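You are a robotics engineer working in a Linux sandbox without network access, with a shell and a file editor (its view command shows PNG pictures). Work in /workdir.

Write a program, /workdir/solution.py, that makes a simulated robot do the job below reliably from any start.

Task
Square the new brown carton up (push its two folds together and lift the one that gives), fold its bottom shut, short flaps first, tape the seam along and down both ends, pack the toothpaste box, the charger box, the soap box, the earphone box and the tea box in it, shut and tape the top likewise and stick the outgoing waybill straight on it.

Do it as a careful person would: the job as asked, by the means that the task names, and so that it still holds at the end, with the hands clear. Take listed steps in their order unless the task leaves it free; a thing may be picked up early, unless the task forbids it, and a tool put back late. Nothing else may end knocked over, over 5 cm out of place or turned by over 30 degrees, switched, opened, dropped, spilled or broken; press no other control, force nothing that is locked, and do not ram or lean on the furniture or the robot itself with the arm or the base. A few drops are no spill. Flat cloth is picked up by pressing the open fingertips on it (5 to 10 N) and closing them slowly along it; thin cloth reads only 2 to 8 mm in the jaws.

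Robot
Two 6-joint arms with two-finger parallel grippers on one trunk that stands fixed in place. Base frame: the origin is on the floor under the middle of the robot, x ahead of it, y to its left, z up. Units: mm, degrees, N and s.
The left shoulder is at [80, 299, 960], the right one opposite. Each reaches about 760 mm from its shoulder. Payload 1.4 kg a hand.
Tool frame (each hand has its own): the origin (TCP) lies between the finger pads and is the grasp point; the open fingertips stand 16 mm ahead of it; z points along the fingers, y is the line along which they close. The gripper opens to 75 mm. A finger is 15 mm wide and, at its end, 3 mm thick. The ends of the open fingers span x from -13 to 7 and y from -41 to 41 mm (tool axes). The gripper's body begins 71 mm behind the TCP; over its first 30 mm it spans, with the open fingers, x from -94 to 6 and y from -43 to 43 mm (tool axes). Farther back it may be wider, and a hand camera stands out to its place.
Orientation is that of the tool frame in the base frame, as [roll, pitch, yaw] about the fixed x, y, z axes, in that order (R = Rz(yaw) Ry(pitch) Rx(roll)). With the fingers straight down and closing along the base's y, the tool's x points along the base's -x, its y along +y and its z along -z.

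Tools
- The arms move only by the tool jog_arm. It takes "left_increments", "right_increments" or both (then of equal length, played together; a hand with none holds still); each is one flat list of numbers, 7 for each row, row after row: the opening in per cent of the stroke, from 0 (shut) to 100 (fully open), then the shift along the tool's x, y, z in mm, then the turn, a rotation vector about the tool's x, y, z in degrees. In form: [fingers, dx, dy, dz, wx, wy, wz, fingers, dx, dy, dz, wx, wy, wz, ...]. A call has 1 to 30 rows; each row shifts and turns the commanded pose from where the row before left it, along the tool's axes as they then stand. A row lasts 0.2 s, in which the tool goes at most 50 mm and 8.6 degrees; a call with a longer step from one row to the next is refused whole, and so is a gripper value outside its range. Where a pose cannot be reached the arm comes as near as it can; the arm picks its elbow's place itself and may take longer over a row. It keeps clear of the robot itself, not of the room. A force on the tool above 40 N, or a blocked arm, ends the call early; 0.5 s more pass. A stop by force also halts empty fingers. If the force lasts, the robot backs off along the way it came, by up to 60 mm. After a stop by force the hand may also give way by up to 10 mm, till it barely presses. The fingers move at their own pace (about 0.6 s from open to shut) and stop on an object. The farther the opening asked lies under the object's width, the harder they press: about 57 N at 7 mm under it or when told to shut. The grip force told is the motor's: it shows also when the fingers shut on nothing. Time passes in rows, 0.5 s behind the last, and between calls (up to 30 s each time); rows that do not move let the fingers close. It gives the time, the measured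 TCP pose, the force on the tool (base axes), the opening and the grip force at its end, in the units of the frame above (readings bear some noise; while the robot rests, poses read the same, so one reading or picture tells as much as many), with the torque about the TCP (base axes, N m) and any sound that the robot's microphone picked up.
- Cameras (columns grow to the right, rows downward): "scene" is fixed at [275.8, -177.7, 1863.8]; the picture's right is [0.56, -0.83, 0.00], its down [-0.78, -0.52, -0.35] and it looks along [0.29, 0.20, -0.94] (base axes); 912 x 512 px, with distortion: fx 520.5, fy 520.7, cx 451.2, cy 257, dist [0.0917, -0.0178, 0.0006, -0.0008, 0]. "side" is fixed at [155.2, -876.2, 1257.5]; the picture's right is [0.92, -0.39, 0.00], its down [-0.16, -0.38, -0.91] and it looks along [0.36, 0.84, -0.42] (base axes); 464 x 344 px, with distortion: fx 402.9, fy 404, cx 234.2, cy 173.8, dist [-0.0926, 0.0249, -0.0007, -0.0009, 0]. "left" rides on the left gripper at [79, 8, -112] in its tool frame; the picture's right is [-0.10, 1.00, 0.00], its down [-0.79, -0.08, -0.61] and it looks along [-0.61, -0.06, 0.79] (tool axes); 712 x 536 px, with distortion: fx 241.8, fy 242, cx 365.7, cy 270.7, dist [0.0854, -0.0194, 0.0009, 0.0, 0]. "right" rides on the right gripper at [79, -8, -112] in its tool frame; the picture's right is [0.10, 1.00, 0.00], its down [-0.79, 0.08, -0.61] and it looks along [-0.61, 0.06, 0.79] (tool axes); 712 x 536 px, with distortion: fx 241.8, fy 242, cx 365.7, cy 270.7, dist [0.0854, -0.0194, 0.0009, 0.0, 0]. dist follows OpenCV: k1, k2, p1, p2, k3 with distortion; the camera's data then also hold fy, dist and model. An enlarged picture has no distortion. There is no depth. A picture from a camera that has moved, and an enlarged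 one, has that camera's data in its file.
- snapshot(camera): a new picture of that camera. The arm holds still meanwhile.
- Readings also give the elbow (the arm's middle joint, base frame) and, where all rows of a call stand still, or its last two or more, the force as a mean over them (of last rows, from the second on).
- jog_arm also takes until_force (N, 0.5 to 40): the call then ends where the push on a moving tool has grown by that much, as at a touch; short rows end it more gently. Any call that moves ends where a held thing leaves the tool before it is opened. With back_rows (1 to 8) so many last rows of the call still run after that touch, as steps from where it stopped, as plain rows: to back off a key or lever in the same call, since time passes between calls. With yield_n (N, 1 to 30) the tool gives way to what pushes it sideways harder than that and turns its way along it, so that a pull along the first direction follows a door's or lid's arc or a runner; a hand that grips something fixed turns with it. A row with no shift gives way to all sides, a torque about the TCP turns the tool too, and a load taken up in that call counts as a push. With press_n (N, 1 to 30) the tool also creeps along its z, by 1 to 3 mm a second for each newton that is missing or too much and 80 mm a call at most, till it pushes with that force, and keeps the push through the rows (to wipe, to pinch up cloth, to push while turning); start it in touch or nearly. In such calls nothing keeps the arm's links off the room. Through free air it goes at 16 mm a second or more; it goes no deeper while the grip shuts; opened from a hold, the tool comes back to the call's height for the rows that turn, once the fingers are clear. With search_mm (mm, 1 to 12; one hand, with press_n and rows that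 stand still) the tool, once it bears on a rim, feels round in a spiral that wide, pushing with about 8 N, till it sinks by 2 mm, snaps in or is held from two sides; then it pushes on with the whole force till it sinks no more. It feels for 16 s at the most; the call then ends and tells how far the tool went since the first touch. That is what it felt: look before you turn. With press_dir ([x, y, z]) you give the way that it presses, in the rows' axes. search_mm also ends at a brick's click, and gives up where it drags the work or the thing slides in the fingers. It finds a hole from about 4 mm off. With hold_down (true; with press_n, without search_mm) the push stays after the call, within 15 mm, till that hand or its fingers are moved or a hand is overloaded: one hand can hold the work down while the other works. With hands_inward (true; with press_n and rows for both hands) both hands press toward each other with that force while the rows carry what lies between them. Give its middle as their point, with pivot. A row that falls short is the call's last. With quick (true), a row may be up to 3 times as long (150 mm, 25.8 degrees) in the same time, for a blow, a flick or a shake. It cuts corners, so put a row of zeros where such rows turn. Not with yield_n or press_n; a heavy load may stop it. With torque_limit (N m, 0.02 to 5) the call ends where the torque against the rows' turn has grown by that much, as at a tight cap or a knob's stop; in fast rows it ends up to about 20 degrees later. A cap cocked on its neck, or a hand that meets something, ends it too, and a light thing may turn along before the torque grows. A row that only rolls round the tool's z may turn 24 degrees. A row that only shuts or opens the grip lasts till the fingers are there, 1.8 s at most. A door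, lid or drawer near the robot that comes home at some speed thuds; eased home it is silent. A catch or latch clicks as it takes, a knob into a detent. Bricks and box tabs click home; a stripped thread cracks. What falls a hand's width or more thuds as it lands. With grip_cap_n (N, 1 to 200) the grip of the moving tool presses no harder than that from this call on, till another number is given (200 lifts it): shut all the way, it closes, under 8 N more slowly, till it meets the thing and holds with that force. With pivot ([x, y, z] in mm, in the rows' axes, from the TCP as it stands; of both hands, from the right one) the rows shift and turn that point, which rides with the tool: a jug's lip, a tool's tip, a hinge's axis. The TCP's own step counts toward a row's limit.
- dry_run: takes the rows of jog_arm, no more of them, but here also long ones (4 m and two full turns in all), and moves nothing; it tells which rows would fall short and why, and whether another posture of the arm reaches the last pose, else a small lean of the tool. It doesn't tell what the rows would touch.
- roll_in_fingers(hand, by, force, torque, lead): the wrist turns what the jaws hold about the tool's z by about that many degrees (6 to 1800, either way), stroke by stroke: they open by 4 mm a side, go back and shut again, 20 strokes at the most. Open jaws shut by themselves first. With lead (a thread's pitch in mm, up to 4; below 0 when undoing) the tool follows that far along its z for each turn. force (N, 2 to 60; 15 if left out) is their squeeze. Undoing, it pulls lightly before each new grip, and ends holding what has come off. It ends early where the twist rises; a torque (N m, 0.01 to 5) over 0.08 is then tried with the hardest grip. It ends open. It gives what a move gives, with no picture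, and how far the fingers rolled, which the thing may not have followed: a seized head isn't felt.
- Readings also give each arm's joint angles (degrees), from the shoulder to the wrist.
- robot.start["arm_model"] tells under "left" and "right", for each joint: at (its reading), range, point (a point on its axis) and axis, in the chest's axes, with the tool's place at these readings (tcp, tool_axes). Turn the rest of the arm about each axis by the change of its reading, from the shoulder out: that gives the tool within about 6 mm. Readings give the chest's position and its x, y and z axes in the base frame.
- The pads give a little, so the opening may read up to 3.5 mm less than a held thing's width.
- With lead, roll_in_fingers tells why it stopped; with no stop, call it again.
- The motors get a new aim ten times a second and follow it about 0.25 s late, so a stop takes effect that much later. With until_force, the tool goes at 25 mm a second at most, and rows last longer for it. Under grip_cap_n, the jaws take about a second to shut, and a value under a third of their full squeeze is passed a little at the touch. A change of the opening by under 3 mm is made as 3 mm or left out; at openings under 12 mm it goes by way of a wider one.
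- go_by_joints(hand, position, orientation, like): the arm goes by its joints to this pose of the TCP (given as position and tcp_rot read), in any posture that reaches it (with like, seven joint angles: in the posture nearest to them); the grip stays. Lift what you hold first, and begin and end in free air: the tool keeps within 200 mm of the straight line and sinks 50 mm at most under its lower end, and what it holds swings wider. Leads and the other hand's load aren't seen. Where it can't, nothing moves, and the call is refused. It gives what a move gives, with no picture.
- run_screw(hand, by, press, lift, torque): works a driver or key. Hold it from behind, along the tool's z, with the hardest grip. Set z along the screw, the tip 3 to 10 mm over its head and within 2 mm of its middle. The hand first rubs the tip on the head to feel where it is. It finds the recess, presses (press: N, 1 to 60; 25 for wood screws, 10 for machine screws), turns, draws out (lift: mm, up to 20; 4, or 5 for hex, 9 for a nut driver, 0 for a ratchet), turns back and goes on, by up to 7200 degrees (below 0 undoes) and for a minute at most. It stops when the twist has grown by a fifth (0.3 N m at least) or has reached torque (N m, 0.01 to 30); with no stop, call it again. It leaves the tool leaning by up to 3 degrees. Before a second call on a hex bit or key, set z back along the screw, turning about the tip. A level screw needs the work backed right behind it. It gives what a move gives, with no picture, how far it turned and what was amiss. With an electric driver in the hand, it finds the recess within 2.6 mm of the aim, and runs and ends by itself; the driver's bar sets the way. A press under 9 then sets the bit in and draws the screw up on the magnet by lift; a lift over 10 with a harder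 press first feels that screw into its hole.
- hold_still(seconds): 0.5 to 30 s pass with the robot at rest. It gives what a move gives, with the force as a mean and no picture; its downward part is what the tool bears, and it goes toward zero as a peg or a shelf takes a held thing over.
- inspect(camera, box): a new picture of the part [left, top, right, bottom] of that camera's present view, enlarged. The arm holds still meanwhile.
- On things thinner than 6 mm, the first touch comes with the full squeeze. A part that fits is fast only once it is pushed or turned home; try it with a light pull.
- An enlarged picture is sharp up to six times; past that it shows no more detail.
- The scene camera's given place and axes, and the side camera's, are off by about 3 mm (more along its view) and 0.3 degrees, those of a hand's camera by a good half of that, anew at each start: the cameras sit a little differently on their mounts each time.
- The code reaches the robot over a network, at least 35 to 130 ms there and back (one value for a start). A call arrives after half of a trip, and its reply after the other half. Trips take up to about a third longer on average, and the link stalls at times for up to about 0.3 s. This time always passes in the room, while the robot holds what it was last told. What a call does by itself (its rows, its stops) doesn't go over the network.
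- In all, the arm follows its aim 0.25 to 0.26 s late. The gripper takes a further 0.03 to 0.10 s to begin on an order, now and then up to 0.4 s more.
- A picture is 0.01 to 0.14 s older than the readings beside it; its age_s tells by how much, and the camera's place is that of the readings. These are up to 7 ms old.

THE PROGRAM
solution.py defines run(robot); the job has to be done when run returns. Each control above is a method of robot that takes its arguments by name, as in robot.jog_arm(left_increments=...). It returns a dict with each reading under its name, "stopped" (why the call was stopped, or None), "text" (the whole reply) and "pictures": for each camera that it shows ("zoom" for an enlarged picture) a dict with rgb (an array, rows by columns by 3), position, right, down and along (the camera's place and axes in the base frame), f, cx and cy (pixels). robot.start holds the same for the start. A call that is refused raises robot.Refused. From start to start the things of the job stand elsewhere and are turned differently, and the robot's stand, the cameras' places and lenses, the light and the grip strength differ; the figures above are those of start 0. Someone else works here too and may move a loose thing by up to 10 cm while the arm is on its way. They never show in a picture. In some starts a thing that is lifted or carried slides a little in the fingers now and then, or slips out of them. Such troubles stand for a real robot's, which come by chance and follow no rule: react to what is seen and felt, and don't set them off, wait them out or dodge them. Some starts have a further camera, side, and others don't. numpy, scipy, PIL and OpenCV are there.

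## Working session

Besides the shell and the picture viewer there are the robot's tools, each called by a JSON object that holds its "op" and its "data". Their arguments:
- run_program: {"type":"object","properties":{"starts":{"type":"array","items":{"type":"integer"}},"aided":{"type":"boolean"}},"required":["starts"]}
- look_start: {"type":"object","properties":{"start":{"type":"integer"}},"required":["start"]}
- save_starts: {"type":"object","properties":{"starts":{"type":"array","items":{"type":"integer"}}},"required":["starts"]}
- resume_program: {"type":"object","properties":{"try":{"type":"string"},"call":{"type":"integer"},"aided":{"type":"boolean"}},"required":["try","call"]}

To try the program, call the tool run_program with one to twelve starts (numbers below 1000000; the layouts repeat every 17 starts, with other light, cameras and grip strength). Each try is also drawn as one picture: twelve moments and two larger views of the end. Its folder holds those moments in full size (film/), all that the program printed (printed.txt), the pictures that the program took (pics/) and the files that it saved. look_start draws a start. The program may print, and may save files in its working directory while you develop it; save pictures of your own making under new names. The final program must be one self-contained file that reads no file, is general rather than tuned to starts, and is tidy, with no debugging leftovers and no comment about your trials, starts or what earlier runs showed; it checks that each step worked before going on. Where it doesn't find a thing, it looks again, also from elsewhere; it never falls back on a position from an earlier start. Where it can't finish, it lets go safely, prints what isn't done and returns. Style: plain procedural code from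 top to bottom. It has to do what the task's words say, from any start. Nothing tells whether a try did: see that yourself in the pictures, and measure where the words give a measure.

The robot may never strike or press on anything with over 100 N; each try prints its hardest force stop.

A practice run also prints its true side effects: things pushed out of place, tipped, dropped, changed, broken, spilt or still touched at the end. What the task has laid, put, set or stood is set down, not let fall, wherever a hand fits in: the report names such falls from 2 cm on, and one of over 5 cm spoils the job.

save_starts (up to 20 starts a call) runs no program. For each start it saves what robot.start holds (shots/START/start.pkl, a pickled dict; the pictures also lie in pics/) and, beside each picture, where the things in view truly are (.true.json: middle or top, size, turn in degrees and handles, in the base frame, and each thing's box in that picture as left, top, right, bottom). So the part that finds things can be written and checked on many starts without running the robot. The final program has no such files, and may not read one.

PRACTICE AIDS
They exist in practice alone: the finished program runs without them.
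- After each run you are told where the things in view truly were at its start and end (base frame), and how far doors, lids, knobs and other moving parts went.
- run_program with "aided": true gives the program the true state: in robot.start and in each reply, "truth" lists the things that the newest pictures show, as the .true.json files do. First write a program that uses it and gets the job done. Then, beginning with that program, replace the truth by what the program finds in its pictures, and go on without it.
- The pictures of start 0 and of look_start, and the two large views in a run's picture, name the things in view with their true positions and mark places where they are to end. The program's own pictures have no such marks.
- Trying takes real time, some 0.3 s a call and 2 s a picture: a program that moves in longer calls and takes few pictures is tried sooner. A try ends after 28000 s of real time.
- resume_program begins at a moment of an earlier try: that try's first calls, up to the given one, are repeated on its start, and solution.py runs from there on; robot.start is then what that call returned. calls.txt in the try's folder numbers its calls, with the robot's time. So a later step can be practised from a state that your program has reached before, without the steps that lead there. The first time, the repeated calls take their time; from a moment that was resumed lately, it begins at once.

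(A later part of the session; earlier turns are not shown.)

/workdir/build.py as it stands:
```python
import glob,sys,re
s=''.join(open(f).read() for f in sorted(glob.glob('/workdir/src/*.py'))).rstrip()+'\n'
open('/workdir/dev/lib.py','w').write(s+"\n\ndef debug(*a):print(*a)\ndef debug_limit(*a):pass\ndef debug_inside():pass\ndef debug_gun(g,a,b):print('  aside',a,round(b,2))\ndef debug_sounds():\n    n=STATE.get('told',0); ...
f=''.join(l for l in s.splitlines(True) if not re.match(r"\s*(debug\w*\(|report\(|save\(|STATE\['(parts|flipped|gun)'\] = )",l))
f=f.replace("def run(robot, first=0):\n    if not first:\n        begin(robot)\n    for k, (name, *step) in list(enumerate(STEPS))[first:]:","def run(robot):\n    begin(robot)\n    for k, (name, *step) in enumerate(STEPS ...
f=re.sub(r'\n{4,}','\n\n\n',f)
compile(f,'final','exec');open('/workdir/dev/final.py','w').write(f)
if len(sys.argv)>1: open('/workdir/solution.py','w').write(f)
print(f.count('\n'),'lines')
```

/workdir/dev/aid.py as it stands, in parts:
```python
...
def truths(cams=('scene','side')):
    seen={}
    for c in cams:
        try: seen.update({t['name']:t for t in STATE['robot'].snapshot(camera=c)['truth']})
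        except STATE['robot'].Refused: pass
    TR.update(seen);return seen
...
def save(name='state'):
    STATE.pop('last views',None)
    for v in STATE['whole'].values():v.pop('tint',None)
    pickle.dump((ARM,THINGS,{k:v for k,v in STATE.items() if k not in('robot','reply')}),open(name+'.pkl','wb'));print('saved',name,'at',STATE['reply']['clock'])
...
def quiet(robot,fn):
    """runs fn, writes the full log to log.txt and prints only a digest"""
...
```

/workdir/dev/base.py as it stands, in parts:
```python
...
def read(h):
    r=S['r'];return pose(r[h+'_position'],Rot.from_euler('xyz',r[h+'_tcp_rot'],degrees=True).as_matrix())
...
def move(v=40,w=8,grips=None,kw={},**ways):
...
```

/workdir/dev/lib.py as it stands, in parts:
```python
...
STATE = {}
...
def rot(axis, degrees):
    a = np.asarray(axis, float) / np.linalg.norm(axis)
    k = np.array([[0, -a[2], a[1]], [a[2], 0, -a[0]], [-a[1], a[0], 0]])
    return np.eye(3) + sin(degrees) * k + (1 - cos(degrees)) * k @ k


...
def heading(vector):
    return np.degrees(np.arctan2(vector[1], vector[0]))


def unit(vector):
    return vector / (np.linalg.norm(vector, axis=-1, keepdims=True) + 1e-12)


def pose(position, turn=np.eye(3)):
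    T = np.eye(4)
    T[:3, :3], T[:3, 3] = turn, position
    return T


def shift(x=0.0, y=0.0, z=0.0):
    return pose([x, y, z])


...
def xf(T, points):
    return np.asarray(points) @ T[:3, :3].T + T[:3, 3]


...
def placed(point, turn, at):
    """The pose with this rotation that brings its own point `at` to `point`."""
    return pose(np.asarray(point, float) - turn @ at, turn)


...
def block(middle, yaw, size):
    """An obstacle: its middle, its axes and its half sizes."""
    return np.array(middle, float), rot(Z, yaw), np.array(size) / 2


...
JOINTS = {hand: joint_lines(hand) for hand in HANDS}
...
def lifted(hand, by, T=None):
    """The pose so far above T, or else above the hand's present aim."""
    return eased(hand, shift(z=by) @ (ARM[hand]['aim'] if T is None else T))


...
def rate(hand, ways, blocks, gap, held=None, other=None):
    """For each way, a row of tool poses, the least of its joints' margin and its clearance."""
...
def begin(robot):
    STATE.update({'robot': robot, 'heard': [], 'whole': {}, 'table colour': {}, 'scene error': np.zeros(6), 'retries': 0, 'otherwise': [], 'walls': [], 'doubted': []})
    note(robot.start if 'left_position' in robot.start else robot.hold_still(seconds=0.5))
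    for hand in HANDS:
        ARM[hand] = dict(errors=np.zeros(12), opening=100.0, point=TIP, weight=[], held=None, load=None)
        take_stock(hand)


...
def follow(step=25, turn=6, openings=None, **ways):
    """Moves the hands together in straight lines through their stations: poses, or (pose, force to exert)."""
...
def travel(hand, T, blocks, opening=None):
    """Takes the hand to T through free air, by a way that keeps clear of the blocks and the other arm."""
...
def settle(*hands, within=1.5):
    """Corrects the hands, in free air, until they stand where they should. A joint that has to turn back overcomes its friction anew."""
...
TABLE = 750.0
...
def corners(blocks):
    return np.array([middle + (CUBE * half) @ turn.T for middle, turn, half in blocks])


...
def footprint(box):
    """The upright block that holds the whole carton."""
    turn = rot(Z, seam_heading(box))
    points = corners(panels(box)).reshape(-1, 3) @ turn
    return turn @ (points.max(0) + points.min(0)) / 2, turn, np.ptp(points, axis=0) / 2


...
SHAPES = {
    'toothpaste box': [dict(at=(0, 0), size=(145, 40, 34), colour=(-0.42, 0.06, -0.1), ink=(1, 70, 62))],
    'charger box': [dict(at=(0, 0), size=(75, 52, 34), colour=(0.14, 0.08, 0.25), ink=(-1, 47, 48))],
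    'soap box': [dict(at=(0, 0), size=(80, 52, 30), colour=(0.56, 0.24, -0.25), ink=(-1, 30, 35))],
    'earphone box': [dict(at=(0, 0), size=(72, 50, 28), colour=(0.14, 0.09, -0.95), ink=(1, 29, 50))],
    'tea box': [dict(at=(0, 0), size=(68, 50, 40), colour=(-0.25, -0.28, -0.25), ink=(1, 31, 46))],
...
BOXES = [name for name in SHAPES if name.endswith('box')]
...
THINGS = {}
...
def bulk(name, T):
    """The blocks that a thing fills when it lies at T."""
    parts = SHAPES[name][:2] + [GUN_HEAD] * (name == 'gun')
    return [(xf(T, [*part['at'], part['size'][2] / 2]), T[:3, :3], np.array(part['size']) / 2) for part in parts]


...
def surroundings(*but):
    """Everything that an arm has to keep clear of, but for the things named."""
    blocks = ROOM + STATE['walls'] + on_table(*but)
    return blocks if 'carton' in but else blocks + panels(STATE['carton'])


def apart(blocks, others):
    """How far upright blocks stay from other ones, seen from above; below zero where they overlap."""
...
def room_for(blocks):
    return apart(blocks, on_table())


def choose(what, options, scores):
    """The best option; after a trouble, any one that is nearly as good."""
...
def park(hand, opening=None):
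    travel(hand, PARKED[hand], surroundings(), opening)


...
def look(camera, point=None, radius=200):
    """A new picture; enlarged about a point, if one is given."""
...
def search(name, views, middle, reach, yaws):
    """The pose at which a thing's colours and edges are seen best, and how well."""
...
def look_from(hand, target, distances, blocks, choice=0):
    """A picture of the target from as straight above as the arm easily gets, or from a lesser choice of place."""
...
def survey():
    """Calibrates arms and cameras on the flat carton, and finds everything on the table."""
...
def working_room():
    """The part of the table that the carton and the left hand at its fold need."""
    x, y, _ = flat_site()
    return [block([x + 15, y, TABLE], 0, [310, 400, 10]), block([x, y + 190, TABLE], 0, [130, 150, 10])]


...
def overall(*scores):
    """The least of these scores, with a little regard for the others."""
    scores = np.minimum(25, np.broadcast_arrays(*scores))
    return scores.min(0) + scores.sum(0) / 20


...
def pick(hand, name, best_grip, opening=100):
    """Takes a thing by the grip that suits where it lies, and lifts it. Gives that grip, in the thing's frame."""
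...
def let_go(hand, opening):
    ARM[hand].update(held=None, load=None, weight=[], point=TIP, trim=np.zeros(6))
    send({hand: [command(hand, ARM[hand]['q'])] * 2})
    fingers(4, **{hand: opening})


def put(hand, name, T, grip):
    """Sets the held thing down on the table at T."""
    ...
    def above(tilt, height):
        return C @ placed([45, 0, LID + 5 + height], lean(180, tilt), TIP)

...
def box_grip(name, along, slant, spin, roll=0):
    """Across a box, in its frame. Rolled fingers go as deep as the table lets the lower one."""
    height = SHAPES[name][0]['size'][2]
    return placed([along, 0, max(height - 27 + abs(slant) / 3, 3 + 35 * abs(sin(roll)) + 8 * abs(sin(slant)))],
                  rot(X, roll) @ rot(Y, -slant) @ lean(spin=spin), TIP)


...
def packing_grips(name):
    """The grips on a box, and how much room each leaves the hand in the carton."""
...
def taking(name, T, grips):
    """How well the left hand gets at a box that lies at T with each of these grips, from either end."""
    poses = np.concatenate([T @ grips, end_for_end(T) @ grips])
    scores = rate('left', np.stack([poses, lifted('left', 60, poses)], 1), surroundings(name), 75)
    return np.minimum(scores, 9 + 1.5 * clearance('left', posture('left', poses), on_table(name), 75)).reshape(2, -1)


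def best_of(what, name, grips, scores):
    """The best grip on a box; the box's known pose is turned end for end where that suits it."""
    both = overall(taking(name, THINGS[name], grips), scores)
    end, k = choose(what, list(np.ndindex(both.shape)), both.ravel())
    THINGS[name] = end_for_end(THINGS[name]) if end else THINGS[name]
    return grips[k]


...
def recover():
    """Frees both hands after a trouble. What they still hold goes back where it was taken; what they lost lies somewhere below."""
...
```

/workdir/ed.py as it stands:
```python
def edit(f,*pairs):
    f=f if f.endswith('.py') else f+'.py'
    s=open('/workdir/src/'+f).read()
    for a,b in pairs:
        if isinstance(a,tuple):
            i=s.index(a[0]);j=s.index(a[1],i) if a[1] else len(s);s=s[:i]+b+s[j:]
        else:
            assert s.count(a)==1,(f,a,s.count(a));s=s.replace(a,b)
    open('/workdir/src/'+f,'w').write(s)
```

View /workdir/view/m.png

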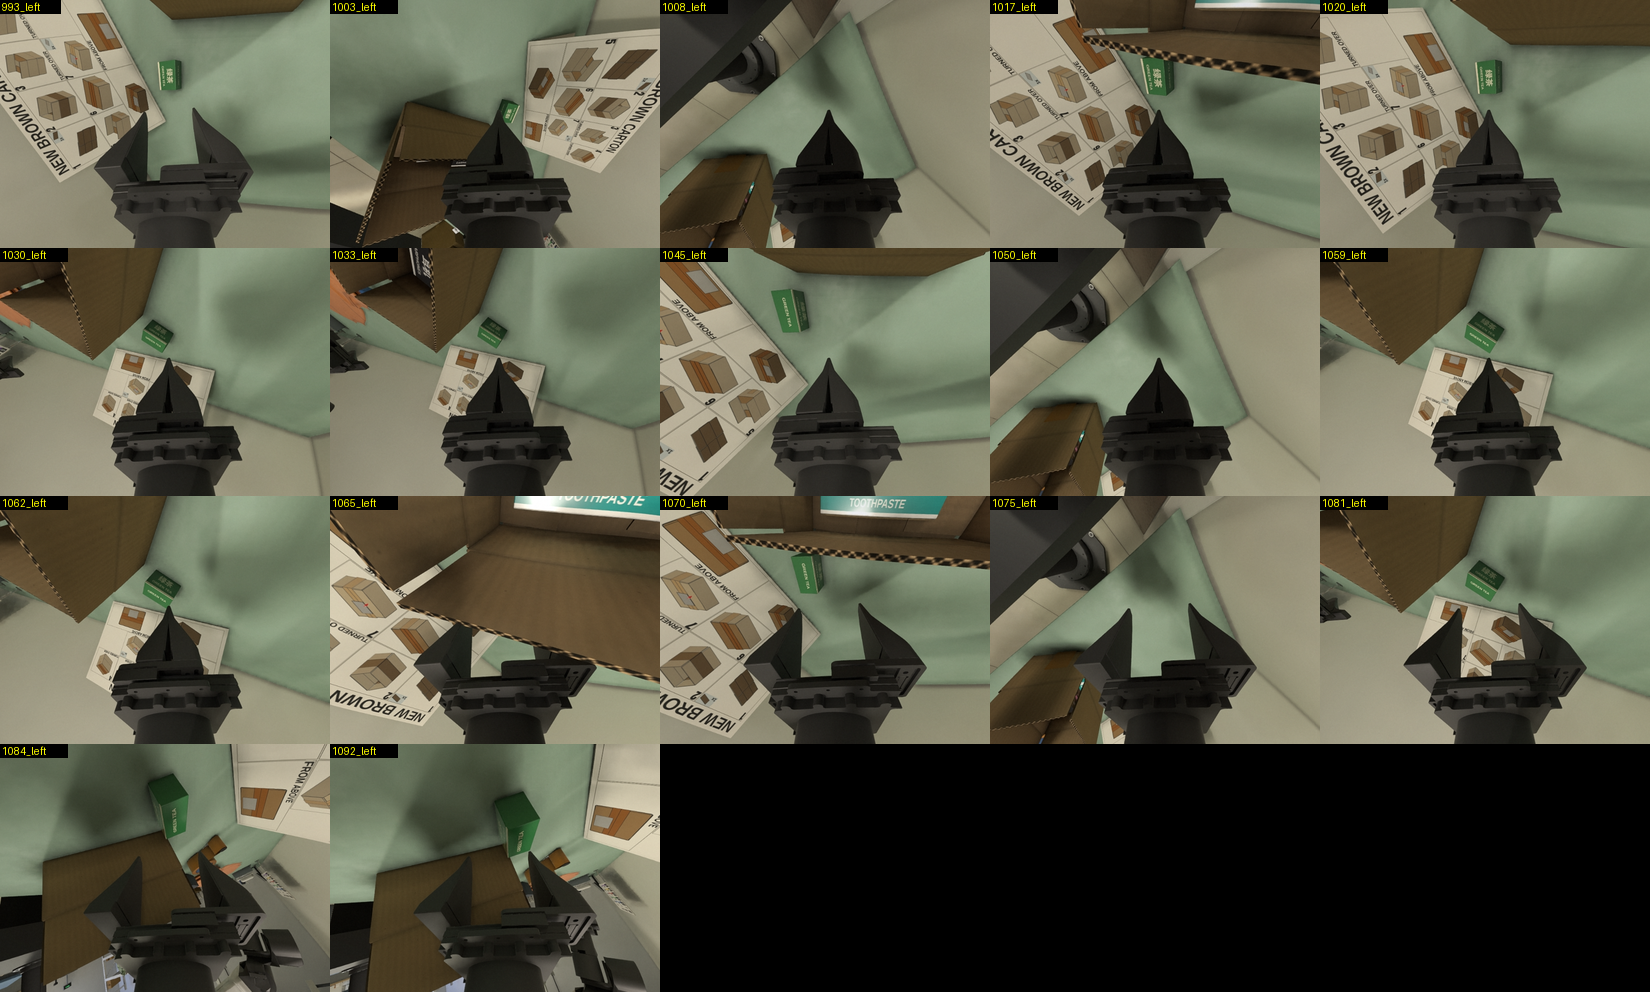

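```bash
cd /workdir && cat src/c_carton.py; grep -n -A22 "^def working_room\|^def work_site\|^def true_up\|^def withdraw" src/*.py | cut -d- -f3- | cut -c1-190; cat dev/off.py | head -40; sed -n 28,100p src/e_find.py | grep -n -A14 "def beside_arms"
```

```text
# ---------------------------------------------------------------- the carton's model
# Its frame lies in its middle: x along the long walls, z towards the end that is being worked on.
# Walls and flaps are numbered short +x, short -x, long +y, long -y; flaps 4 to 7 are at the other end.

TABLE = 750.0
LENGTH, WIDTH, BOARD, FLAP = 220.0, 150.0, 3.5, 75.5
HALF_HEIGHT = (47.0, 47.0, 50.5, 50.5)
HALF_SPAN = (WIDTH / 2, WIDTH / 2, LENGTH / 2, LENGTH / 2)
LID = 54.0


def carton(T, corner=90.0, flaps=np.zeros(8)):
    return dict(pose=T, corner=corner, flaps=np.array(flaps, float))


def with_folds(box, flaps, fold):
    folds = box['flaps'].copy()
    folds[list(flaps)] = fold
    return {**box, 'flaps': folds}


def wall_frame(k, corner=90.0):
    """In the middle of a wall's inner face: x along the wall, y outward."""
    half_turn = pose(np.zeros(3), rot(Z, 180 * (k % 2)))
    if k < 2:
        return half_turn @ pose(LENGTH / 2 * X, rot(Z, corner - 180))
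    return half_turn @ pose(rot(Z, corner) @ X * WIDTH / 2)


def flap_frame(k, fold, corner=90.0):
    """In the middle of a flap's crease, on its inner face: x along the crease, y outward, z to its edge."""
    end = pose(np.zeros(3), rot(Y, 180 * (k // 4)))
    return wall_frame(k % 4, corner) @ end @ pose(HALF_HEIGHT[k % 4] * Z, rot(X, fold))


def panels(box):
    """The four walls and eight flaps, as blocks."""
    found = []
    for k in range(4):
        T = box['pose'] @ wall_frame(k, box['corner'])
        found.append((xf(T, Y * BOARD / 2), T[:3, :3], np.array([HALF_SPAN[k], BOARD / 2, HALF_HEIGHT[k]])))
    for k in range(8):
        T = box['pose'] @ flap_frame(k, box['flaps'][k], box['corner'])
        found.append((xf(T, [0, BOARD / 2, FLAP / 2]), T[:3, :3], np.array([HALF_SPAN[k % 4] - 2.5, BOARD / 2, FLAP / 2])))
    return found


CUBE = np.array([[i, j, k] for i in (-1, 1) for j in (-1, 1) for k in (-1, 1)], float)


def corners(blocks):
    return np.array([middle + (CUBE * half) @ turn.T for middle, turn, half in blocks])


def seam_heading(box):
    return heading(box['pose'][:3, 0])


def is_upright(box):
    return box['pose'][2, 2] > 0.9


def footprint(box):
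    """The upright block that holds the whole carton."""
    turn = rot(Z, seam_heading(box))
    points = corners(panels(box)).reshape(-1, 3) @ turn
    return turn @ (points.max(0) + points.min(0)) / 2, turn, np.ptp(points, axis=0) / 2


def set_down(box, spot, turn, lift=0.0):
    """The carton turned thus, with its middle over the spot and its lowest point `lift` over the table."""
    lowest = corners(panels({**box, 'pose': pose(np.zeros(3), turn)}))[..., 2].min()
    return {**box, 'pose': pose([spot[0], spot[1], TABLE + lift - lowest], turn)}


def on_face(frame, turn, at, tip):
    """The tool pose with this rotation whose fingertip rests on a panel's outer face, at its point (x, z)."""
    reach = np.abs(frame[:3, 1] @ turn) @ [7.5, 2.5, 0]
    return placed(xf(frame, [at[0], BOARD + reach, at[1]]), turn, tip)
src/g_open.py:64:def working_room():
    """The part of the table that the carton and the left hand at its fold need."""
    x, y, _ = flat_site()
    return [block([x + 15, y, TABLE], 0, [310, 400, 10]), block([x, y + 190, TABLE], 0, [130, 150, 10])]


def slide_flat_carton():
    """Slides the flat carton to where both arms are strong, square to the robot."""
    now, best = site_of(STATE['carton']), flat_site()
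    sites = [best + [x, y, seam] for x in range(-10, 61, 10) for y in range(-30, 61, 10) for seam in (-5, 0, 5)]

    def sheet(site):
        return [block([*site[:2], TABLE], site[2], [374, 252, 10])]

    site = choose('lay the carton', sites, [50 + min(20, room_for(sheet(site))) + min(0, room_for(sheet((site + now) / 2)))
                                            - np.abs(site - best) @ [0.4, 0.2, 1] for site in sites])
    move_carton(site, 115, 32)


def push_folds_together(force, roll):
    """Squeezes the flat carton between the shut fingers and lifts it until it gives."""
    F = left_fold()
    along, free = F[:3, 1], surroundings('carton')

src/g_open.py:188:def work_site():
    """Where the carton is folded and taped, and its heading: there the arms need not cross while the gun goes round it."""
    farther = max(0, STATE['front'] - 310)
    return np.array([405 + farther, farther - 50, 141])


def moved(box, site, share, roll, lift):
    """The carton when it has gone this share of the way to a site, rolled about its length and lifted."""
    now = site_of(box)
    x, y, seam = now + (site - now) * share
    return set_down(box, (x, y), rot(Z, seam) @ rot(X, roll) @ rot(Z, -now[2]) @ box['pose'][:3, :3], lift)


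def stand_up(last_bend):
    """Pinches the upper flap of the lying carton and stands it up at the work site.

    Bending the flap in eases a high reach, and draws the carton back a little.
    """
    box, site = STATE['carton'], work_site() + 0.7 * last_bend * X
    if is_upright(box):
        return
    way = [moved(box, site, *step) for step in ((0, 0, 0), (0, 12, 6), (0.2, 25, 22), (0.5, 45, 26))]
    standing = moved(box, site, 1, 90, 0)

src/h_flaps.py:97:def true_up(within, **held):
    """Pinches these flaps of the standing carton, twists it square if it has sagged, and slides it to the work site if it has strayed."""
    for _ in range(3):
        box, ways = STATE['carton'], {}
        sagged, strayed = len(held) == 2 and box['corner'] < 85.5, np.abs(site_of(box) - work_site()) @ [1, 1, 2] > within
        if not sagged and not strayed:
            return
        goal = moved(box, work_site(), 1.05 * strayed, 0, 0)['pose']
        stations = ((box['pose'], box['corner']), (box['pose'], 102 if sagged else 90), (goal, 90))
        for hand, k in held.items():
            tries = np.array([[T @ flap_frame(k, 0, corner) @ grip for T, corner in stations] for grip in flap_grips(0)])
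            tries = np.concatenate([lifted(hand, 45, tries[:, :1]), tries, lifted(hand, 45, tries[:, 2:])], 1)
            others = [panels(box)[4 + j] for j in (2, 3) if j != k]
            scores = overall(rate(hand, tries, surroundings('carton'), 45), rate(hand, tries[:, :2], others, 45), 5 + 20 * tries[:, 1, 2, 2] ** 2)
            ways[hand] = choose('pinch a flap', tries, scores)
        bring({hand: way[0] for hand, way in ways.items()}, 60)
        if carton_moved():
            continue
        follow(12, **{hand: way[1] for hand, way in ways.items()})
        settle(*held)
        fingers(5, **dict.fromkeys(held, 0))
        report('pinched')
        for k in (2, 3):

src/h_flaps.py:197:def withdraw(flaps=(), corner=1.0):
    for hand in HANDS:
        ARM[hand]['point'] = TIP
        park(hand)
    find_carton(flaps, corner)
    report('rest')


def fold_left_flap():
    """A short flap is bent far in, so that it stays down."""
    if STATE['carton']['flaps'][0] < 45:
        true_up(60, left=0, right=1)
    fold_pinching(0, OVERBENT, 1, 0)
    withdraw()


def fold_right_flap(packed):
    """Over the boxes there is no room to bend it far in; there the far long flap is leaned on it."""
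    true_up(60, right=2)
    fold_pinching(1, 92 if packed else OVERBENT, 3, -85, 62 * packed)
    withdraw((3,))


import sys; sys.path.insert(0,'/workdir/dev')
from aid import *
class R:pass
def load(run):
    s=int(run.split('start')[1])%17
    r=R();r.start=pickle.load(open(f'/workdir/shots/{s}/start.pkl','rb'));begin(r);THINGS.clear()
    return pickle.load(open(f'/workdir/runs/{run}/survey.pkl','rb'))
def sheet(ims,cols,w,name='view/m.png'):
    ims=[cv2.resize(np.asarray(i).astype('u1'),(w,int(w*ims[0].shape[0]/ims[0].shape[1])),interpolation=cv2.INTER_AREA) for i in ims];ims+=[ims[0]*0]*(-len(ims)%cols)
    Image.fromarray(np.vstack([np.hstack(ims[i:i+cols]) for i in range(0,len(ims),cols)])).save('/workdir/'+name)
def overlay(v,blocks=(),lines=None):
    im=np.ascontiguousarray(v['rgb']).copy()
    for C in corners(blocks) if len(blocks) else ():
        for a in range(8):
            for b in(1,2,4):
                if not a&b:
                    u=project(v,np.linspace(C[a],C[a+b],6))
                    if (np.abs(u)<3000).all():cv2.polylines(im,[(u*16).astype('i4')],False,(0,255,255),1,cv2.LINE_AA,4)
    if lines is not None:
        for u in project(v,xf(view_pose(v),lines*100)):cv2.circle(im,tuple(u.round().astype(int)),2,(255,0,0),-1)
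    return im
def loadcal(run):
    spot,views,tr=load(run);p,e,a=pickle.load(open('/workdir/view/cal.pkl','rb'))[run];STATE['scene error']=e
    for h in HANDS:ARM[h]['errors']=a[h]
    return p,views,tr
def rest(path):
    s=int(path.split('start')[1].split('/')[0])%17
    r=R();r.start=pickle.load(open(f'/workdir/shots/{s}/start.pkl','rb'));THINGS.clear();restore(r,path)
def thing_blocks(): return [b for n,T in THINGS.items() for b in bulk(n,T)]
def ortho(v,z=TABLE+30,xs=np.arange(800,100,-3),ys=np.arange(650,-650,-3)):
    P=grid(shift(z=z),xs,ys);im=sample(v,v['rgb'],P);w=unhidden(v,P);im[w==0]*=[1,.3,.3];return im
68:def beside_arms(view):
69-    """The pixels that no arm covers."""
70-    clear = np.ones(view['rgb'].shape[:2], 'u1')
71-    for middles, radii in view['arms']:
72-        sizes = (radii + 10) * view['lens'][0, 0] / np.linalg.norm(middles - view_pose(view)[:3, 3], axis=1)
73-        for pixel, size in zip(project(view, middles).astype(int).tolist(), sizes):
```

```bash
cd /workdir && python - <<'E'
from ed import edit
edit('c_room',("""WEIGHTS = {""","""FLAT = {name: SHAPES[name][0] for name in BOXES}
WEIGHTS = {"""))
edit('i_pick',("""    if name in BOXES:
        T = match_print""","""    if 'ink' in SHAPES[name][0]:
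        T = match_print"""),
("(search_print if name in BOXES and choice != 1 else","(search_print if 'ink' in SHAPES[name][0] and choice != 1 else"))
edit('k_pack',
('''    """Presses on a box that the fingers cannot get round, and drags it to where they can."""''',
'''    """Presses on a box that the fingers cannot get round, and drags it to where they can. Pressed behind its middle, it does not tip."""'''),
("""    top = xf(T, [0, 0, SHAPES[name][0]['size'][2]])
    away = heading(top - JOINTS['left'][0][0])
""","""    _, width, height = SHAPES[name][0]['size']
    away = heading(T[:3, 3] - JOINTS['left'][0][0])
"""),
("""    presses = [placed(top,""","""    top = xf(T, height * Z) - np.clip(height - 26, 0, width / 2 - 10) * unit(move[:3, 3])
    presses = [placed(top,"""),
("""    follow(6, left=(shift(z=-8) @ press, -5 * Z))
""","""    follow(6, left=[shift(z=-6) @ press, (shift(z=-8) @ press, -5 * Z)])
"""),
("""def bring_near(name):
    \"\"\"Moves a box that lies awkwardly to a free place from which it can be packed.\"\"\"
""","""def free_place(name, *grips):
    \"\"\"A free place for a box, at which the left hand can take up these poses in the box's frame, the first one from above.\"\"\"
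    places = [pose([x, y, TABLE], rot(Z, yaw)) for x in range(int(STATE['front']) + 45, 581, 25)
              for y in range(220, int(STATE['left']) - 55, 25) for yaw in range(0, 360, 30)]
    fits = rate('left', [[lifted('left', 60, T @ grips[0]), *T @ grips] for T in places], surroundings(), 75)
    for k in np.flatnonzero(fits > -2):
        blocks = bulk(name, places[k])
        edge = corners(blocks)[..., 0].min() - STATE['front']
        fits[k] = overall(fits[k], room_for(blocks) - 12, apart(blocks, working_room() + [footprint(STATE['carton'])]), edge)
    return choose('put a box down', places, fits)


def lay_flat(name, grip):
    \"\"\"Sets a box that was taken standing on edge down leaning well over, and draws the fingers out from under it.\"\"\"
    length, thick, high = SHAPES[name][0]['size']
    leaning = shift(y=-high / 2, z=2) @ pose(np.zeros(3), rot(X, -TIPPING)) @ shift(y=-thick / 2) @ grip
    SHAPES[name] = [dict(SHAPES[name][0], size=(length, high + 20, thick))]
    try:
        T = free_place(name, leaning, leaning @ shift(z=-50))
    finally:
        SHAPES[name] = [dict(SHAPES[name][0], size=(length, thick, high))]
    travel('left', lifted('left', 60, T @ leaning), surroundings())
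    settle('left')
    follow(8, left=T @ leaning)
    let_go('left', (thick + 12) / 0.75)
    THINGS[name] = T
    follow(8, left=[T @ leaning @ shift(z=-50), lifted('left', 40, T @ leaning @ shift(z=-50))])


def bring_near(name):
    \"\"\"Moves a box that lies awkwardly to a free place from which it can be packed.\"\"\"
"""),
("""    grips, scores = packing_grips(name)
    places = [pose([x, y, TABLE], rot(Z, yaw)) for x in range(int(STATE['front']) + 45, 581, 25)
              for y in range(220, int(STATE['left']) - 55, 25) for yaw in range(0, 360, 30)]
    fits = rate('left', [[T @ level, lifted('left', 60, T @ level), T @ grips[np.argmax(scores)]] for T in places], surroundings(), 75)
    for k in np.flatnonzero(fits > -2):
        blocks = bulk(name, places[k])
        edge = corners(blocks)[..., 0].min() - STATE['front']
        fits[k] = overall(fits[k], room_for(blocks) - 12, apart(blocks, working_room() + [footprint(STATE['carton'])]), edge)
    put('left', name, choose('put a box down', places, fits), level)
""","""    if SHAPES[name][0]['size'] == FLAT[name]['size']:
        grips, scores = packing_grips(name)
        put('left', name, free_place(name, level, grips[np.argmax(scores)]), level)
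    else:
        lay_flat(name, level)
"""),
("PACKING_LEAN = 12\n","PACKING_LEAN = 12\nTIPPING = 58\n"))
E
python build.py
cat > dev/tumble.py <<'E'
from aid import *
import lib
DATA=[]
def record(name,tag):
    park('left');t=truths(('scene','side'))[name]
    print(tag,name,t['centre'],t['yaw'],t.get('tilt'),t.get('size'))
    P=np.array(t['centre'],float);V=[look('scene'),look('scene',P,120)]
    for c in range(4):V+=look_from('left',P,(260,300,340),surroundings(name)+[block(P,0,[100,100,100])],c)
    park('left')
    for v in V:v.pop('tint',None)
    DATA.append((name,t,V,dict(THINGS)));pickle.dump(DATA,open('tumble.pkl','wb'));return t
def tumble(name,how):
    options=[(slant,spin,roll) for slant in range(-60,61,10) for spin in (0,180) for roll in (0,)]
    grips=np.array([box_grip(name,0,*o) for o in options])
    if taking(name,THINGS[name],grips).max()<6:bring_near(name)
    grip=pick('left',name,lambda:best_of('fetch a box',name,grips,[12-abs(s)/10 for s,_,r in options]))
    L,W,H=SHAPES[name][0]['size'];best=None
    for s in (1,-1):
        M=shift(z=(W if how=='side' else L)/2+(22 if how=='side' else 8))@pose([0,0,0],rot(X if how=='side' else Y,s*80))@shift(z=-H/2)@grip
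        try:T=free_place(name,M,M@shift(z=-50));break
        except RuntimeError:pass
    travel('left',lifted('left',60,T@M),surroundings());settle('left');follow(8,left=T@M)
    let_go('left',(W+14)/.75);THINGS[name]=T;follow(8,left=[T@M@shift(z=-50),lifted('left',40,T@M@shift(z=-50))])
def set_true(name,t):
    L,W,H=FLAT[name]['size'];h=2*(t['centre'][2]-TABLE)
    size=min(((L,W,H),(L,H,W),(W,H,L)),key=lambda s:abs(s[2]-h))
    SHAPES[name]=[dict(at=(0,0),size=size,colour=FLAT[name]['colour'])]
    THINGS[name]=pose([*t['centre'][:2],TABLE],rot(Z,t['yaw']))
    if size[2]==L:
        v=[look('scene',np.array(t['centre'],float),120)]
        THINGS[name]=search(name,v,THINGS[name][:2,3],(10,10),range(0,180,10))[1]
    return size!=(L,W,H)
def go(hows):
    for name,how in zip(BOXES,hows):
        try:
            tumble(name,how)
            for k in range(3):
                t=record(name,how if not k else 'after')
                if not set_true(name,t):break
                bring_near(name)
        except Exception:
            import traceback;print(traceback.format_exc());recover()
E
cat > solution.py <<'E'
import sys; sys.path.insert(0,'/workdir/dev')
from aid import *
import tumble,aid
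def run(robot):
    def f():
        tumble.print=lib.print
        begin(robot);survey();save('s1')
        k=int(abs(STATE['carton']['pose'][0,3]))%2
        tumble.go(['side']+['side','end','side','end','side'][k:k+4])
    quiet(robot,f)
E
```

```text
2550 lines
```

{"op": "run_program", "data": {"starts": [1002,1009,1015], "aided": true}}

```text
start 1002: the program ran to its end; ended at 586 s after 444 calls; force stops 0; side effects: send charger was dropped, not set down; charger box was let fall 10 cm into its place; picture: runs/160_start1002/film.png
truly, at the start (base frame, mm): new brown carton middle [500.0, 110.0, 752.0], turned -90.0 degrees; toothpaste box middle [378.0, 442.0, 767.0], turned -103.0 degrees; new brown carton inside top [455.0, 110.0, 828.0], turned -90.0 degrees; charger box middle [420.0, 312.0, 767.0], turned 28.0 degrees; soap box middle [568.0, 400.0, 765.0], turned 121.0 degrees; earphone box middle [683.0, 219.0, 764.0], turned 124.0 degrees; tea box middle [666.0, 398.0, 770.0], turned -55.0 degrees; outgoing waybill middle [490.0, -405.0, 825.0], turned -90.0 degrees; new brown carton back bottom flap middle [411.0, -40.0, 761.0], turned to 0.0 degrees (shut 90.0, open 0.0); new brown carton right bottom flap middle [415.0, -75.0, 754.0], turned to -0.0 degrees (shut 90.0, open 0.0); new brown carton left bottom flap middle [415.0, 145.0, 758.0], turned to 0.0 degrees (shut 90.0, open 0.0); new brown carton front bottom flap middle [411.0, 110.0, 752.0], turned to 0.0 degrees (shut 90.0, open 0.0); new brown carton back wall middle [500.0, -40.0, 761.0], turned to 178.0 degrees (shut 90.0, open 0.0); new brown carton left wall middle [500.0, 145.0, 758.0], turned to 2.0 degrees (shut 90.0, open 0.0); new brown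 carton right wall middle [500.0, -75.0, 754.0], turned to 2.0 degrees (shut 90.0, open 0.0); door lever middle [189.0, 572.0, 1021.0], turned to -0.0 degrees (shut 0.0, open 40.0)
truly, at the end (base frame, mm): new brown carton middle [494.0, 93.0, 752.0], turned -87.0 degrees; toothpaste box middle [376.0, 442.0, 767.0], turned -103.0 degrees; new brown carton inside top [450.0, 91.0, 828.0], turned -87.0 degrees; charger box middle [445.0, 360.0, 767.0], turned -31.0 degrees; soap box middle [567.0, 400.0, 765.0], turned 118.0 degrees; earphone box middle [531.0, 270.0, 764.0], turned 67.0 degrees; tea box middle [485.0, 470.0, 770.0], turned 60.0 degrees; outgoing waybill middle [490.0, -405.0, 825.0], turned -90.0 degrees; door lever middle [189.0, 572.0, 1021.0], turned to -0.0 degrees (shut 0.0, open 40.0); new brown carton left bottom flap middle [408.0, 124.0, 758.0], turned to 0.0 degrees (shut 90.0, open 0.0); new brown carton right bottom flap middle [419.0, -96.0, 754.0], turned to -0.0 degrees (shut 90.0, open 0.0); new brown carton front bottom flap middle [405.0, 89.0, 752.0], turned to 0.0 degrees (shut 90.0, open 0.0); door middle [-100.0, 572.0, 999.0], turned to 0.0 degrees (shut 0.0, open 100.0); new brown carton back bottom flap middle [413.0, -61.0, 761.0], turned to 0.0 degrees (shut 90.0, open 0.0); label feeder middle [526.0, -405.0, 787.0], turned -90.0 degrees; new brown carton left wall middle [492.0, 128.0, 758.0], turned to 2.0 degrees (shut 90.0, open 0.0)
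truly, parts that move: new brown carton back bottom flap turns from 90 (shut) to 0 (open) degrees: 0 at the start, 0 to 0 on the way, 0 at the end; new brown carton right bottom flap turns from 90 (shut) to 0 (open) degrees: -0 at the start, -0 to -0 on the way, -0 at the end; new brown carton left bottom flap turns from 90 (shut) to 0 (open) degrees: 0 at the start, 0 to 0 on the way, 0 at the end; new brown carton front bottom flap turns from 90 (shut) to 0 (open) degrees: 0 at the start, 0 to 0 on the way, 0 at the end; new brown carton back wall turns from 90 (shut) to 0 (open) degrees: 178 at the start, 178 to 178 on the way, 178 at the end; new brown carton left wall turns from 90 (shut) to 0 (open) degrees: 2 at the start, 2 to 2 on the way, 2 at the end; new brown carton right wall turns from 90 (shut) to 0 (open) degrees: 2 at the start, 2 to 2 on the way, 2 at the end; door lever turns from 0 (shut) to 40 (open) degrees: -0 at the start, -0 to -0 on the way, -0 at the end
 | cuts 0 retries 1 | after tea box [485.0, 470.0, 770.0] 60.0 180 [68.0, 50.0, 40.0]

start 1009: the program ran to its end; ended at 404 s after 274 calls; force stops 0; side effects: none; picture: runs/160_start1009/film.png
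truly, at the start (base frame, mm): new brown carton middle [407.0, 63.0, 752.0], turned -73.0 degrees; toothpaste box middle [563.0, 281.0, 767.0], turned -107.0 degrees; new brown carton inside top [364.0, 50.0, 828.0], turned -73.0 degrees; charger box middle [656.0, 434.0, 767.0], turned 131.0 degrees; soap box middle [689.0, 286.0, 765.0], turned 119.0 degrees; earphone box middle [405.0, 430.0, 764.0], turned 159.0 degrees; tea box middle [399.0, 265.0, 770.0], turned -89.0 degrees; outgoing waybill middle [353.0, -494.0, 825.0], turned -83.0 degrees; new brown carton back bottom flap middle [365.0, -106.0, 761.0], turned to 0.0 degrees (shut 90.0, open 0.0); new brown carton front bottom flap middle [322.0, 37.0, 752.0], turned to 0.0 degrees (shut 90.0, open 0.0); new brown carton right bottom flap middle [379.0, -139.0, 754.0], turned to -0.0 degrees (shut 90.0, open 0.0); new brown carton left bottom flap middle [315.0, 72.0, 758.0], turned to 0.0 degrees (shut 90.0, open 0.0); new brown carton back wall middle [450.0, -80.0, 761.0], turned to 178.0 degrees (shut 90.0, open 0.0); new brown carton left wall middle [397.0, 97.0, 758.0], turned to 2.0 degrees (shut 90.0, open 0.0); new brown carton left top flap middle [478.0, 121.0, 758.0], turned to 0.0 degrees (shut 90.0, open 0.0); new brown carton right wall middle [460.0, -114.0, 754.0], turned to 2.0 degrees (shut 90.0, open 0.0)
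truly, at the end (base frame, mm): new brown carton middle [407.0, 63.0, 752.0], turned -73.0 degrees; toothpaste box middle [566.0, 281.0, 767.0], turned -107.0 degrees; new brown carton inside top [364.0, 50.0, 828.0], turned -73.0 degrees; charger box middle [657.0, 434.0, 767.0], turned 131.0 degrees; soap box middle [476.0, 317.0, 765.0], turned 120.0 degrees; earphone box middle [406.0, 431.0, 764.0], turned 159.0 degrees; tea box middle [398.0, 265.0, 770.0], turned -90.0 degrees; outgoing waybill middle [353.0, -494.0, 825.0], turned -83.0 degrees; door lever middle [139.0, 522.0, 1021.0], turned to -0.0 degrees (shut 0.0, open 40.0); label feeder middle [389.0, -490.0, 787.0], turned -83.0 degrees; new brown carton right bottom flap middle [379.0, -139.0, 754.0], turned to -0.0 degrees (shut 90.0, open 0.0); new brown carton back bottom flap middle [365.0, -106.0, 761.0], turned to 0.0 degrees (shut 90.0, open 0.0); new brown carton left bottom flap middle [315.0, 72.0, 758.0], turned to 0.0 degrees (shut 90.0, open 0.0); new brown carton left wall middle [397.0, 97.0, 758.0], turned to 2.0 degrees (shut 90.0, open 0.0); blue tape gun middle [480.0, -325.0, 779.0], turned -3.0 degrees; new brown carton front bottom flap middle [322.0, 37.0, 752.0], turned to 0.0 degrees (shut 90.0, open 0.0)
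truly, parts that move: new brown carton back bottom flap turns from 90 (shut) to 0 (open) degrees: 0 at the start, 0 to 0 on the way, 0 at the end; new brown carton front bottom flap turns from 90 (shut) to 0 (open) degrees: 0 at the start, 0 to 0 on the way, 0 at the end; new brown carton right bottom flap turns from 90 (shut) to 0 (open) degrees: -0 at the start, -0 to -0 on the way, -0 at the end; new brown carton left bottom flap turns from 90 (shut) to 0 (open) degrees: 0 at the start, 0 to 0 on the way, 0 at the end; new brown carton back wall turns from 90 (shut) to 0 (open) degrees: 178 at the start, 178 to 178 on the way, 178 at the end; new brown carton left wall turns from 90 (shut) to 0 (open) degrees: 2 at the start, 2 to 2 on the way, 2 at the end; new brown carton left top flap turns from 90 (shut) to 0 (open) degrees: 0 at the start, 0 to 0 on the way, 0 at the end; new brown carton right wall turns from 90 (shut) to 0 (open) degrees: 2 at the start, 2 to 2 on the way, 2 at the end
 | cuts 0 retries 0 | Traceback (most recent call last):
  File "/workdir/dev/tumble.py", line 36, in go
    tumble(name,how)
    ~~~~~~^^^^^^^^^^
  File "/workdir/dev/tumble.py", line 22, in tumble
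    travel('left',lifted('left',60,T@M),surroundings());settle('left');follow(8,left=T@M)
                                   ^
UnboundLocalError: cannot access local variable 'T' where it is not associated with a value

start 1015: the program ran to its end; ended at 408 s after 297 calls; force stops 0; side effects: none; picture: runs/160_start1015/film.png
truly, at the start (base frame, mm): new brown carton middle [400.0, 10.0, 752.0], turned -90.0 degrees; toothpaste box middle [410.0, 199.0, 767.0], turned -15.0 degrees; new brown carton inside top [355.0, 10.0, 828.0], turned -90.0 degrees; charger box middle [437.0, 389.0, 767.0], turned -44.0 degrees; soap box middle [403.0, 290.0, 765.0], turned 5.0 degrees; earphone box middle [576.0, 178.0, 764.0], turned 97.0 degrees; tea box middle [312.0, 344.0, 770.0], turned -112.0 degrees; outgoing waybill middle [390.0, -505.0, 825.0], turned -90.0 degrees; label feeder middle [426.0, -505.0, 787.0], turned -90.0 degrees; blue tape gun middle [434.0, -356.0, 779.0], turned 10.0 degrees; new brown carton left bottom flap middle [315.0, 45.0, 758.0], turned to 0.0 degrees (shut 90.0, open 0.0); new brown carton left wall middle [400.0, 45.0, 758.0], turned to 2.0 degrees (shut 90.0, open 0.0); new brown carton front bottom flap middle [311.0, 10.0, 752.0], turned to 0.0 degrees (shut 90.0, open 0.0); new brown carton right bottom flap middle [315.0, -175.0, 754.0], turned to -0.0 degrees (shut 90.0, open 0.0); door lever middle [89.0, 472.0, 1021.0], turned to -0.0 degrees (shut 0.0, open 40.0); new brown carton left top flap middle [485.0, 45.0, 758.0], turned to 0.0 degrees (shut 90.0, open 0.0)
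truly, at the end (base frame, mm): 
truly, parts that move: new brown carton left bottom flap turns from 90 (shut) to 0 (open) degrees: 0 at the start, 0 to 0 on the way, 0 at the end; new brown carton left wall turns from 90 (shut) to 0 (open) degrees: 2 at the start, 2 to 2 on the way, 2 at the end; new brown carton front bottom flap turns from 90 (shut) to 0 (open) degrees: 0 at the start, 0 to 0 on the way, 0 at the end; new brown carton right bottom flap turns from 90 (shut) to 0 (open) degrees: -0 at the start, -0 to -0 on the way, -0 at the end; door lever turns from 0 (shut) to 40 (open) degrees: -0 at the start, -0 to -0 on the way, -0 at the end; new brown carton left top flap turns from 90 (shut) to 0 (open) degrees: 0 at the start, 0 to 0 on the way, 0 at the end; new brown carton right wall turns from 90 (shut) to 0 (open) degrees: 2 at the start, 2 to 2 on the way, 2 at the end; new brown carton back bottom flap turns from 90 (shut) to 0 (open) degrees: 0 at the start, 0 to 0 on the way, 0 at the end
 | cuts 0 retries 1 | Traceback (most recent call last):
  File "/workdir/dev/tumble.py", line 36, in go
    tumble(name,how)
    ~~~~~~^^^^^^^^^^
  File "/workdir/dev/tumble.py", line 22, in tumble
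    travel('left',lifted('left',60,T@M),surroundings());settle('left');follow(8,left=T@M)
                                   ^
UnboundLocalError: cannot access local variable 'T' where it is not associated with a value
```

```bash
cd /workdir && for s in 1002 1015; do sed -n '/saved s1/,$p' runs/160_start$s/log.txt | grep -v "^  near\|^  alike\|^  File\|^    \|Traceback" | cut -c1-120 | head -50; done
```

```text
saved s1 at 128.2
fetch a box 12 (0, 16)
  gap 39.6 [ 1.1 -0.4  0.1]
put a box down -4 525
put a box down -3 1036
UnboundLocalError: cannot access local variable 'T' where it is not associated with a value

fetch a box 14 (0, 12)
  gap 51.4 [-1.1  0.5 -1.3]
put a box down 6 599
side charger box [446.0, 360.0, 767.0] -31.0 0 [75.0, 52.0, 34.0]
fetch a box 14 (1, 12)
  gap 51.4 [-0.9  0.6 -0.7]
put a box down -3 28
put a box down -3 674
UnboundLocalError: cannot access local variable 'T' where it is not associated with a value

fetch a box 9 (0, 145)
  gap 50.0 [-6.7  0.3 -4.3]
put a box down 30 948
fetch a box 13 (0, 14)
  gap 48.1 [-0.3  0.1 -2. ]
put a box down 3 983
side earphone box [526.0, 387.0, 775.0] 117.0 90 [72.0, 50.0, 28.0]
fetch a box 11 (0, 121)
again pick
fetch a box 11 (0, 121)
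  gap 27.0 [-1.   0.7  1.5]
put a box down 6 950
after earphone box [531.0, 270.0, 764.0] 67.0 0 [72.0, 50.0, 28.0]
fetch a box 0 (0, 125)
  gap 51.8 [1.5 0.6 1.5]
put a box down 12 640
fetch a box 12 (0, 17)
  gap 48.1 [-1.7 -0.5 -0.7]
put a box down 16 644
end tea box [453.0, 439.0, 784.0] 151.0 90 [68.0, 50.0, 40.0]
fetch a box 14 (0, 94)
  gap 38.5 [-0.5  0.7 -0.7]
put a box down 8 785
after tea box [485.0, 470.0, 770.0] 60.0 180 [68.0, 50.0, 40.0]
saved s1 at 104.6
fetch a box 14 (0, 12)
  gap 39.5 [-1.2 -0.7 -1.1]
put a box down -3 144
put a box down -3 638
UnboundLocalError: cannot access local variable 'T' where it is not associated with a value

fetch a box 10 (0, 6)
  gap 51.5 [-3.3 -0.3 -2.8]
put a box down -45 32
put a box down 30 984
end charger box [539.0, 347.0, 787.0] -20.0 90 [75.0, 52.0, 34.0]
fetch a box 14 (0, 94)
again pick
fetch a box 13 (0, 115)
  gap 33.4 [ 1.7  1.  -0.3]
put a box down 30 1047
KeyError: 'charger box'

fetch a box 14 (0, 12)
  gap 51.5 [-1.2  0.4 -1.6]
put a box down -2 923
put a box down -2 1022
UnboundLocalError: cannot access local variable 'T' where it is not associated with a value

fetch a box 13 (1, 12)
  gap 48.3 [ 2.8 -0.5 -0.5]
put a box down -3 356
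put a box down -3 973
UnboundLocalError: cannot access local variable 'T' where it is not associated with a value

fetch a box 12 (0, 15)
  gap 47.9 [ 1.  -0.1 -0.2]
put a box down -3 1039
put a box down -3 456
UnboundLocalError: cannot access local variable 'T' where it is not associated with a value
```

```bash
cd /workdir && python - <<'E'
from ed import edit
edit('k_pack',("rot(X, -TIPPING)","rot(X, -14 - heading([high, thick]))"),("TIPPING = 58\n",""))
s=open('dev/tumble.py').read()
s=s.replace("t=truths(('scene','side'))[name]","t=truths(('scene','side')).get(name)\n    if not t:look_from('left',THINGS[name][:3,3],(300,340),surroundings());t=truths(('left',))[name];park('left')")
s=s.replace("(22 if how=='side' else 8)","(40 if how=='side' else 8)").replace("s*80","s*(68 if how=='side' else 80)")
s=s.replace("""            tumble(name,how)
            for k in range(3):
""","""            tumble(name,how if how!='both' else 'end')
            if how=='both':
                set_true(name,record(name,'end'));tumble(name,'end')
            for k in range(3):
""")
s=s.replace("if taking(name,THINGS[name],grips).max()<6:","if taking(name,THINGS[name],grips).max()<6 and 'ink' in SHAPES[name][0]:")
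open('dev/tumble.py','w').write(s)
E
python build.py; sed -i "s/tumble.go(.*/tumble.go(['side']+['both','end','both','both','both'][k:k+4])/" solution.py
```

```text
2549 lines
```

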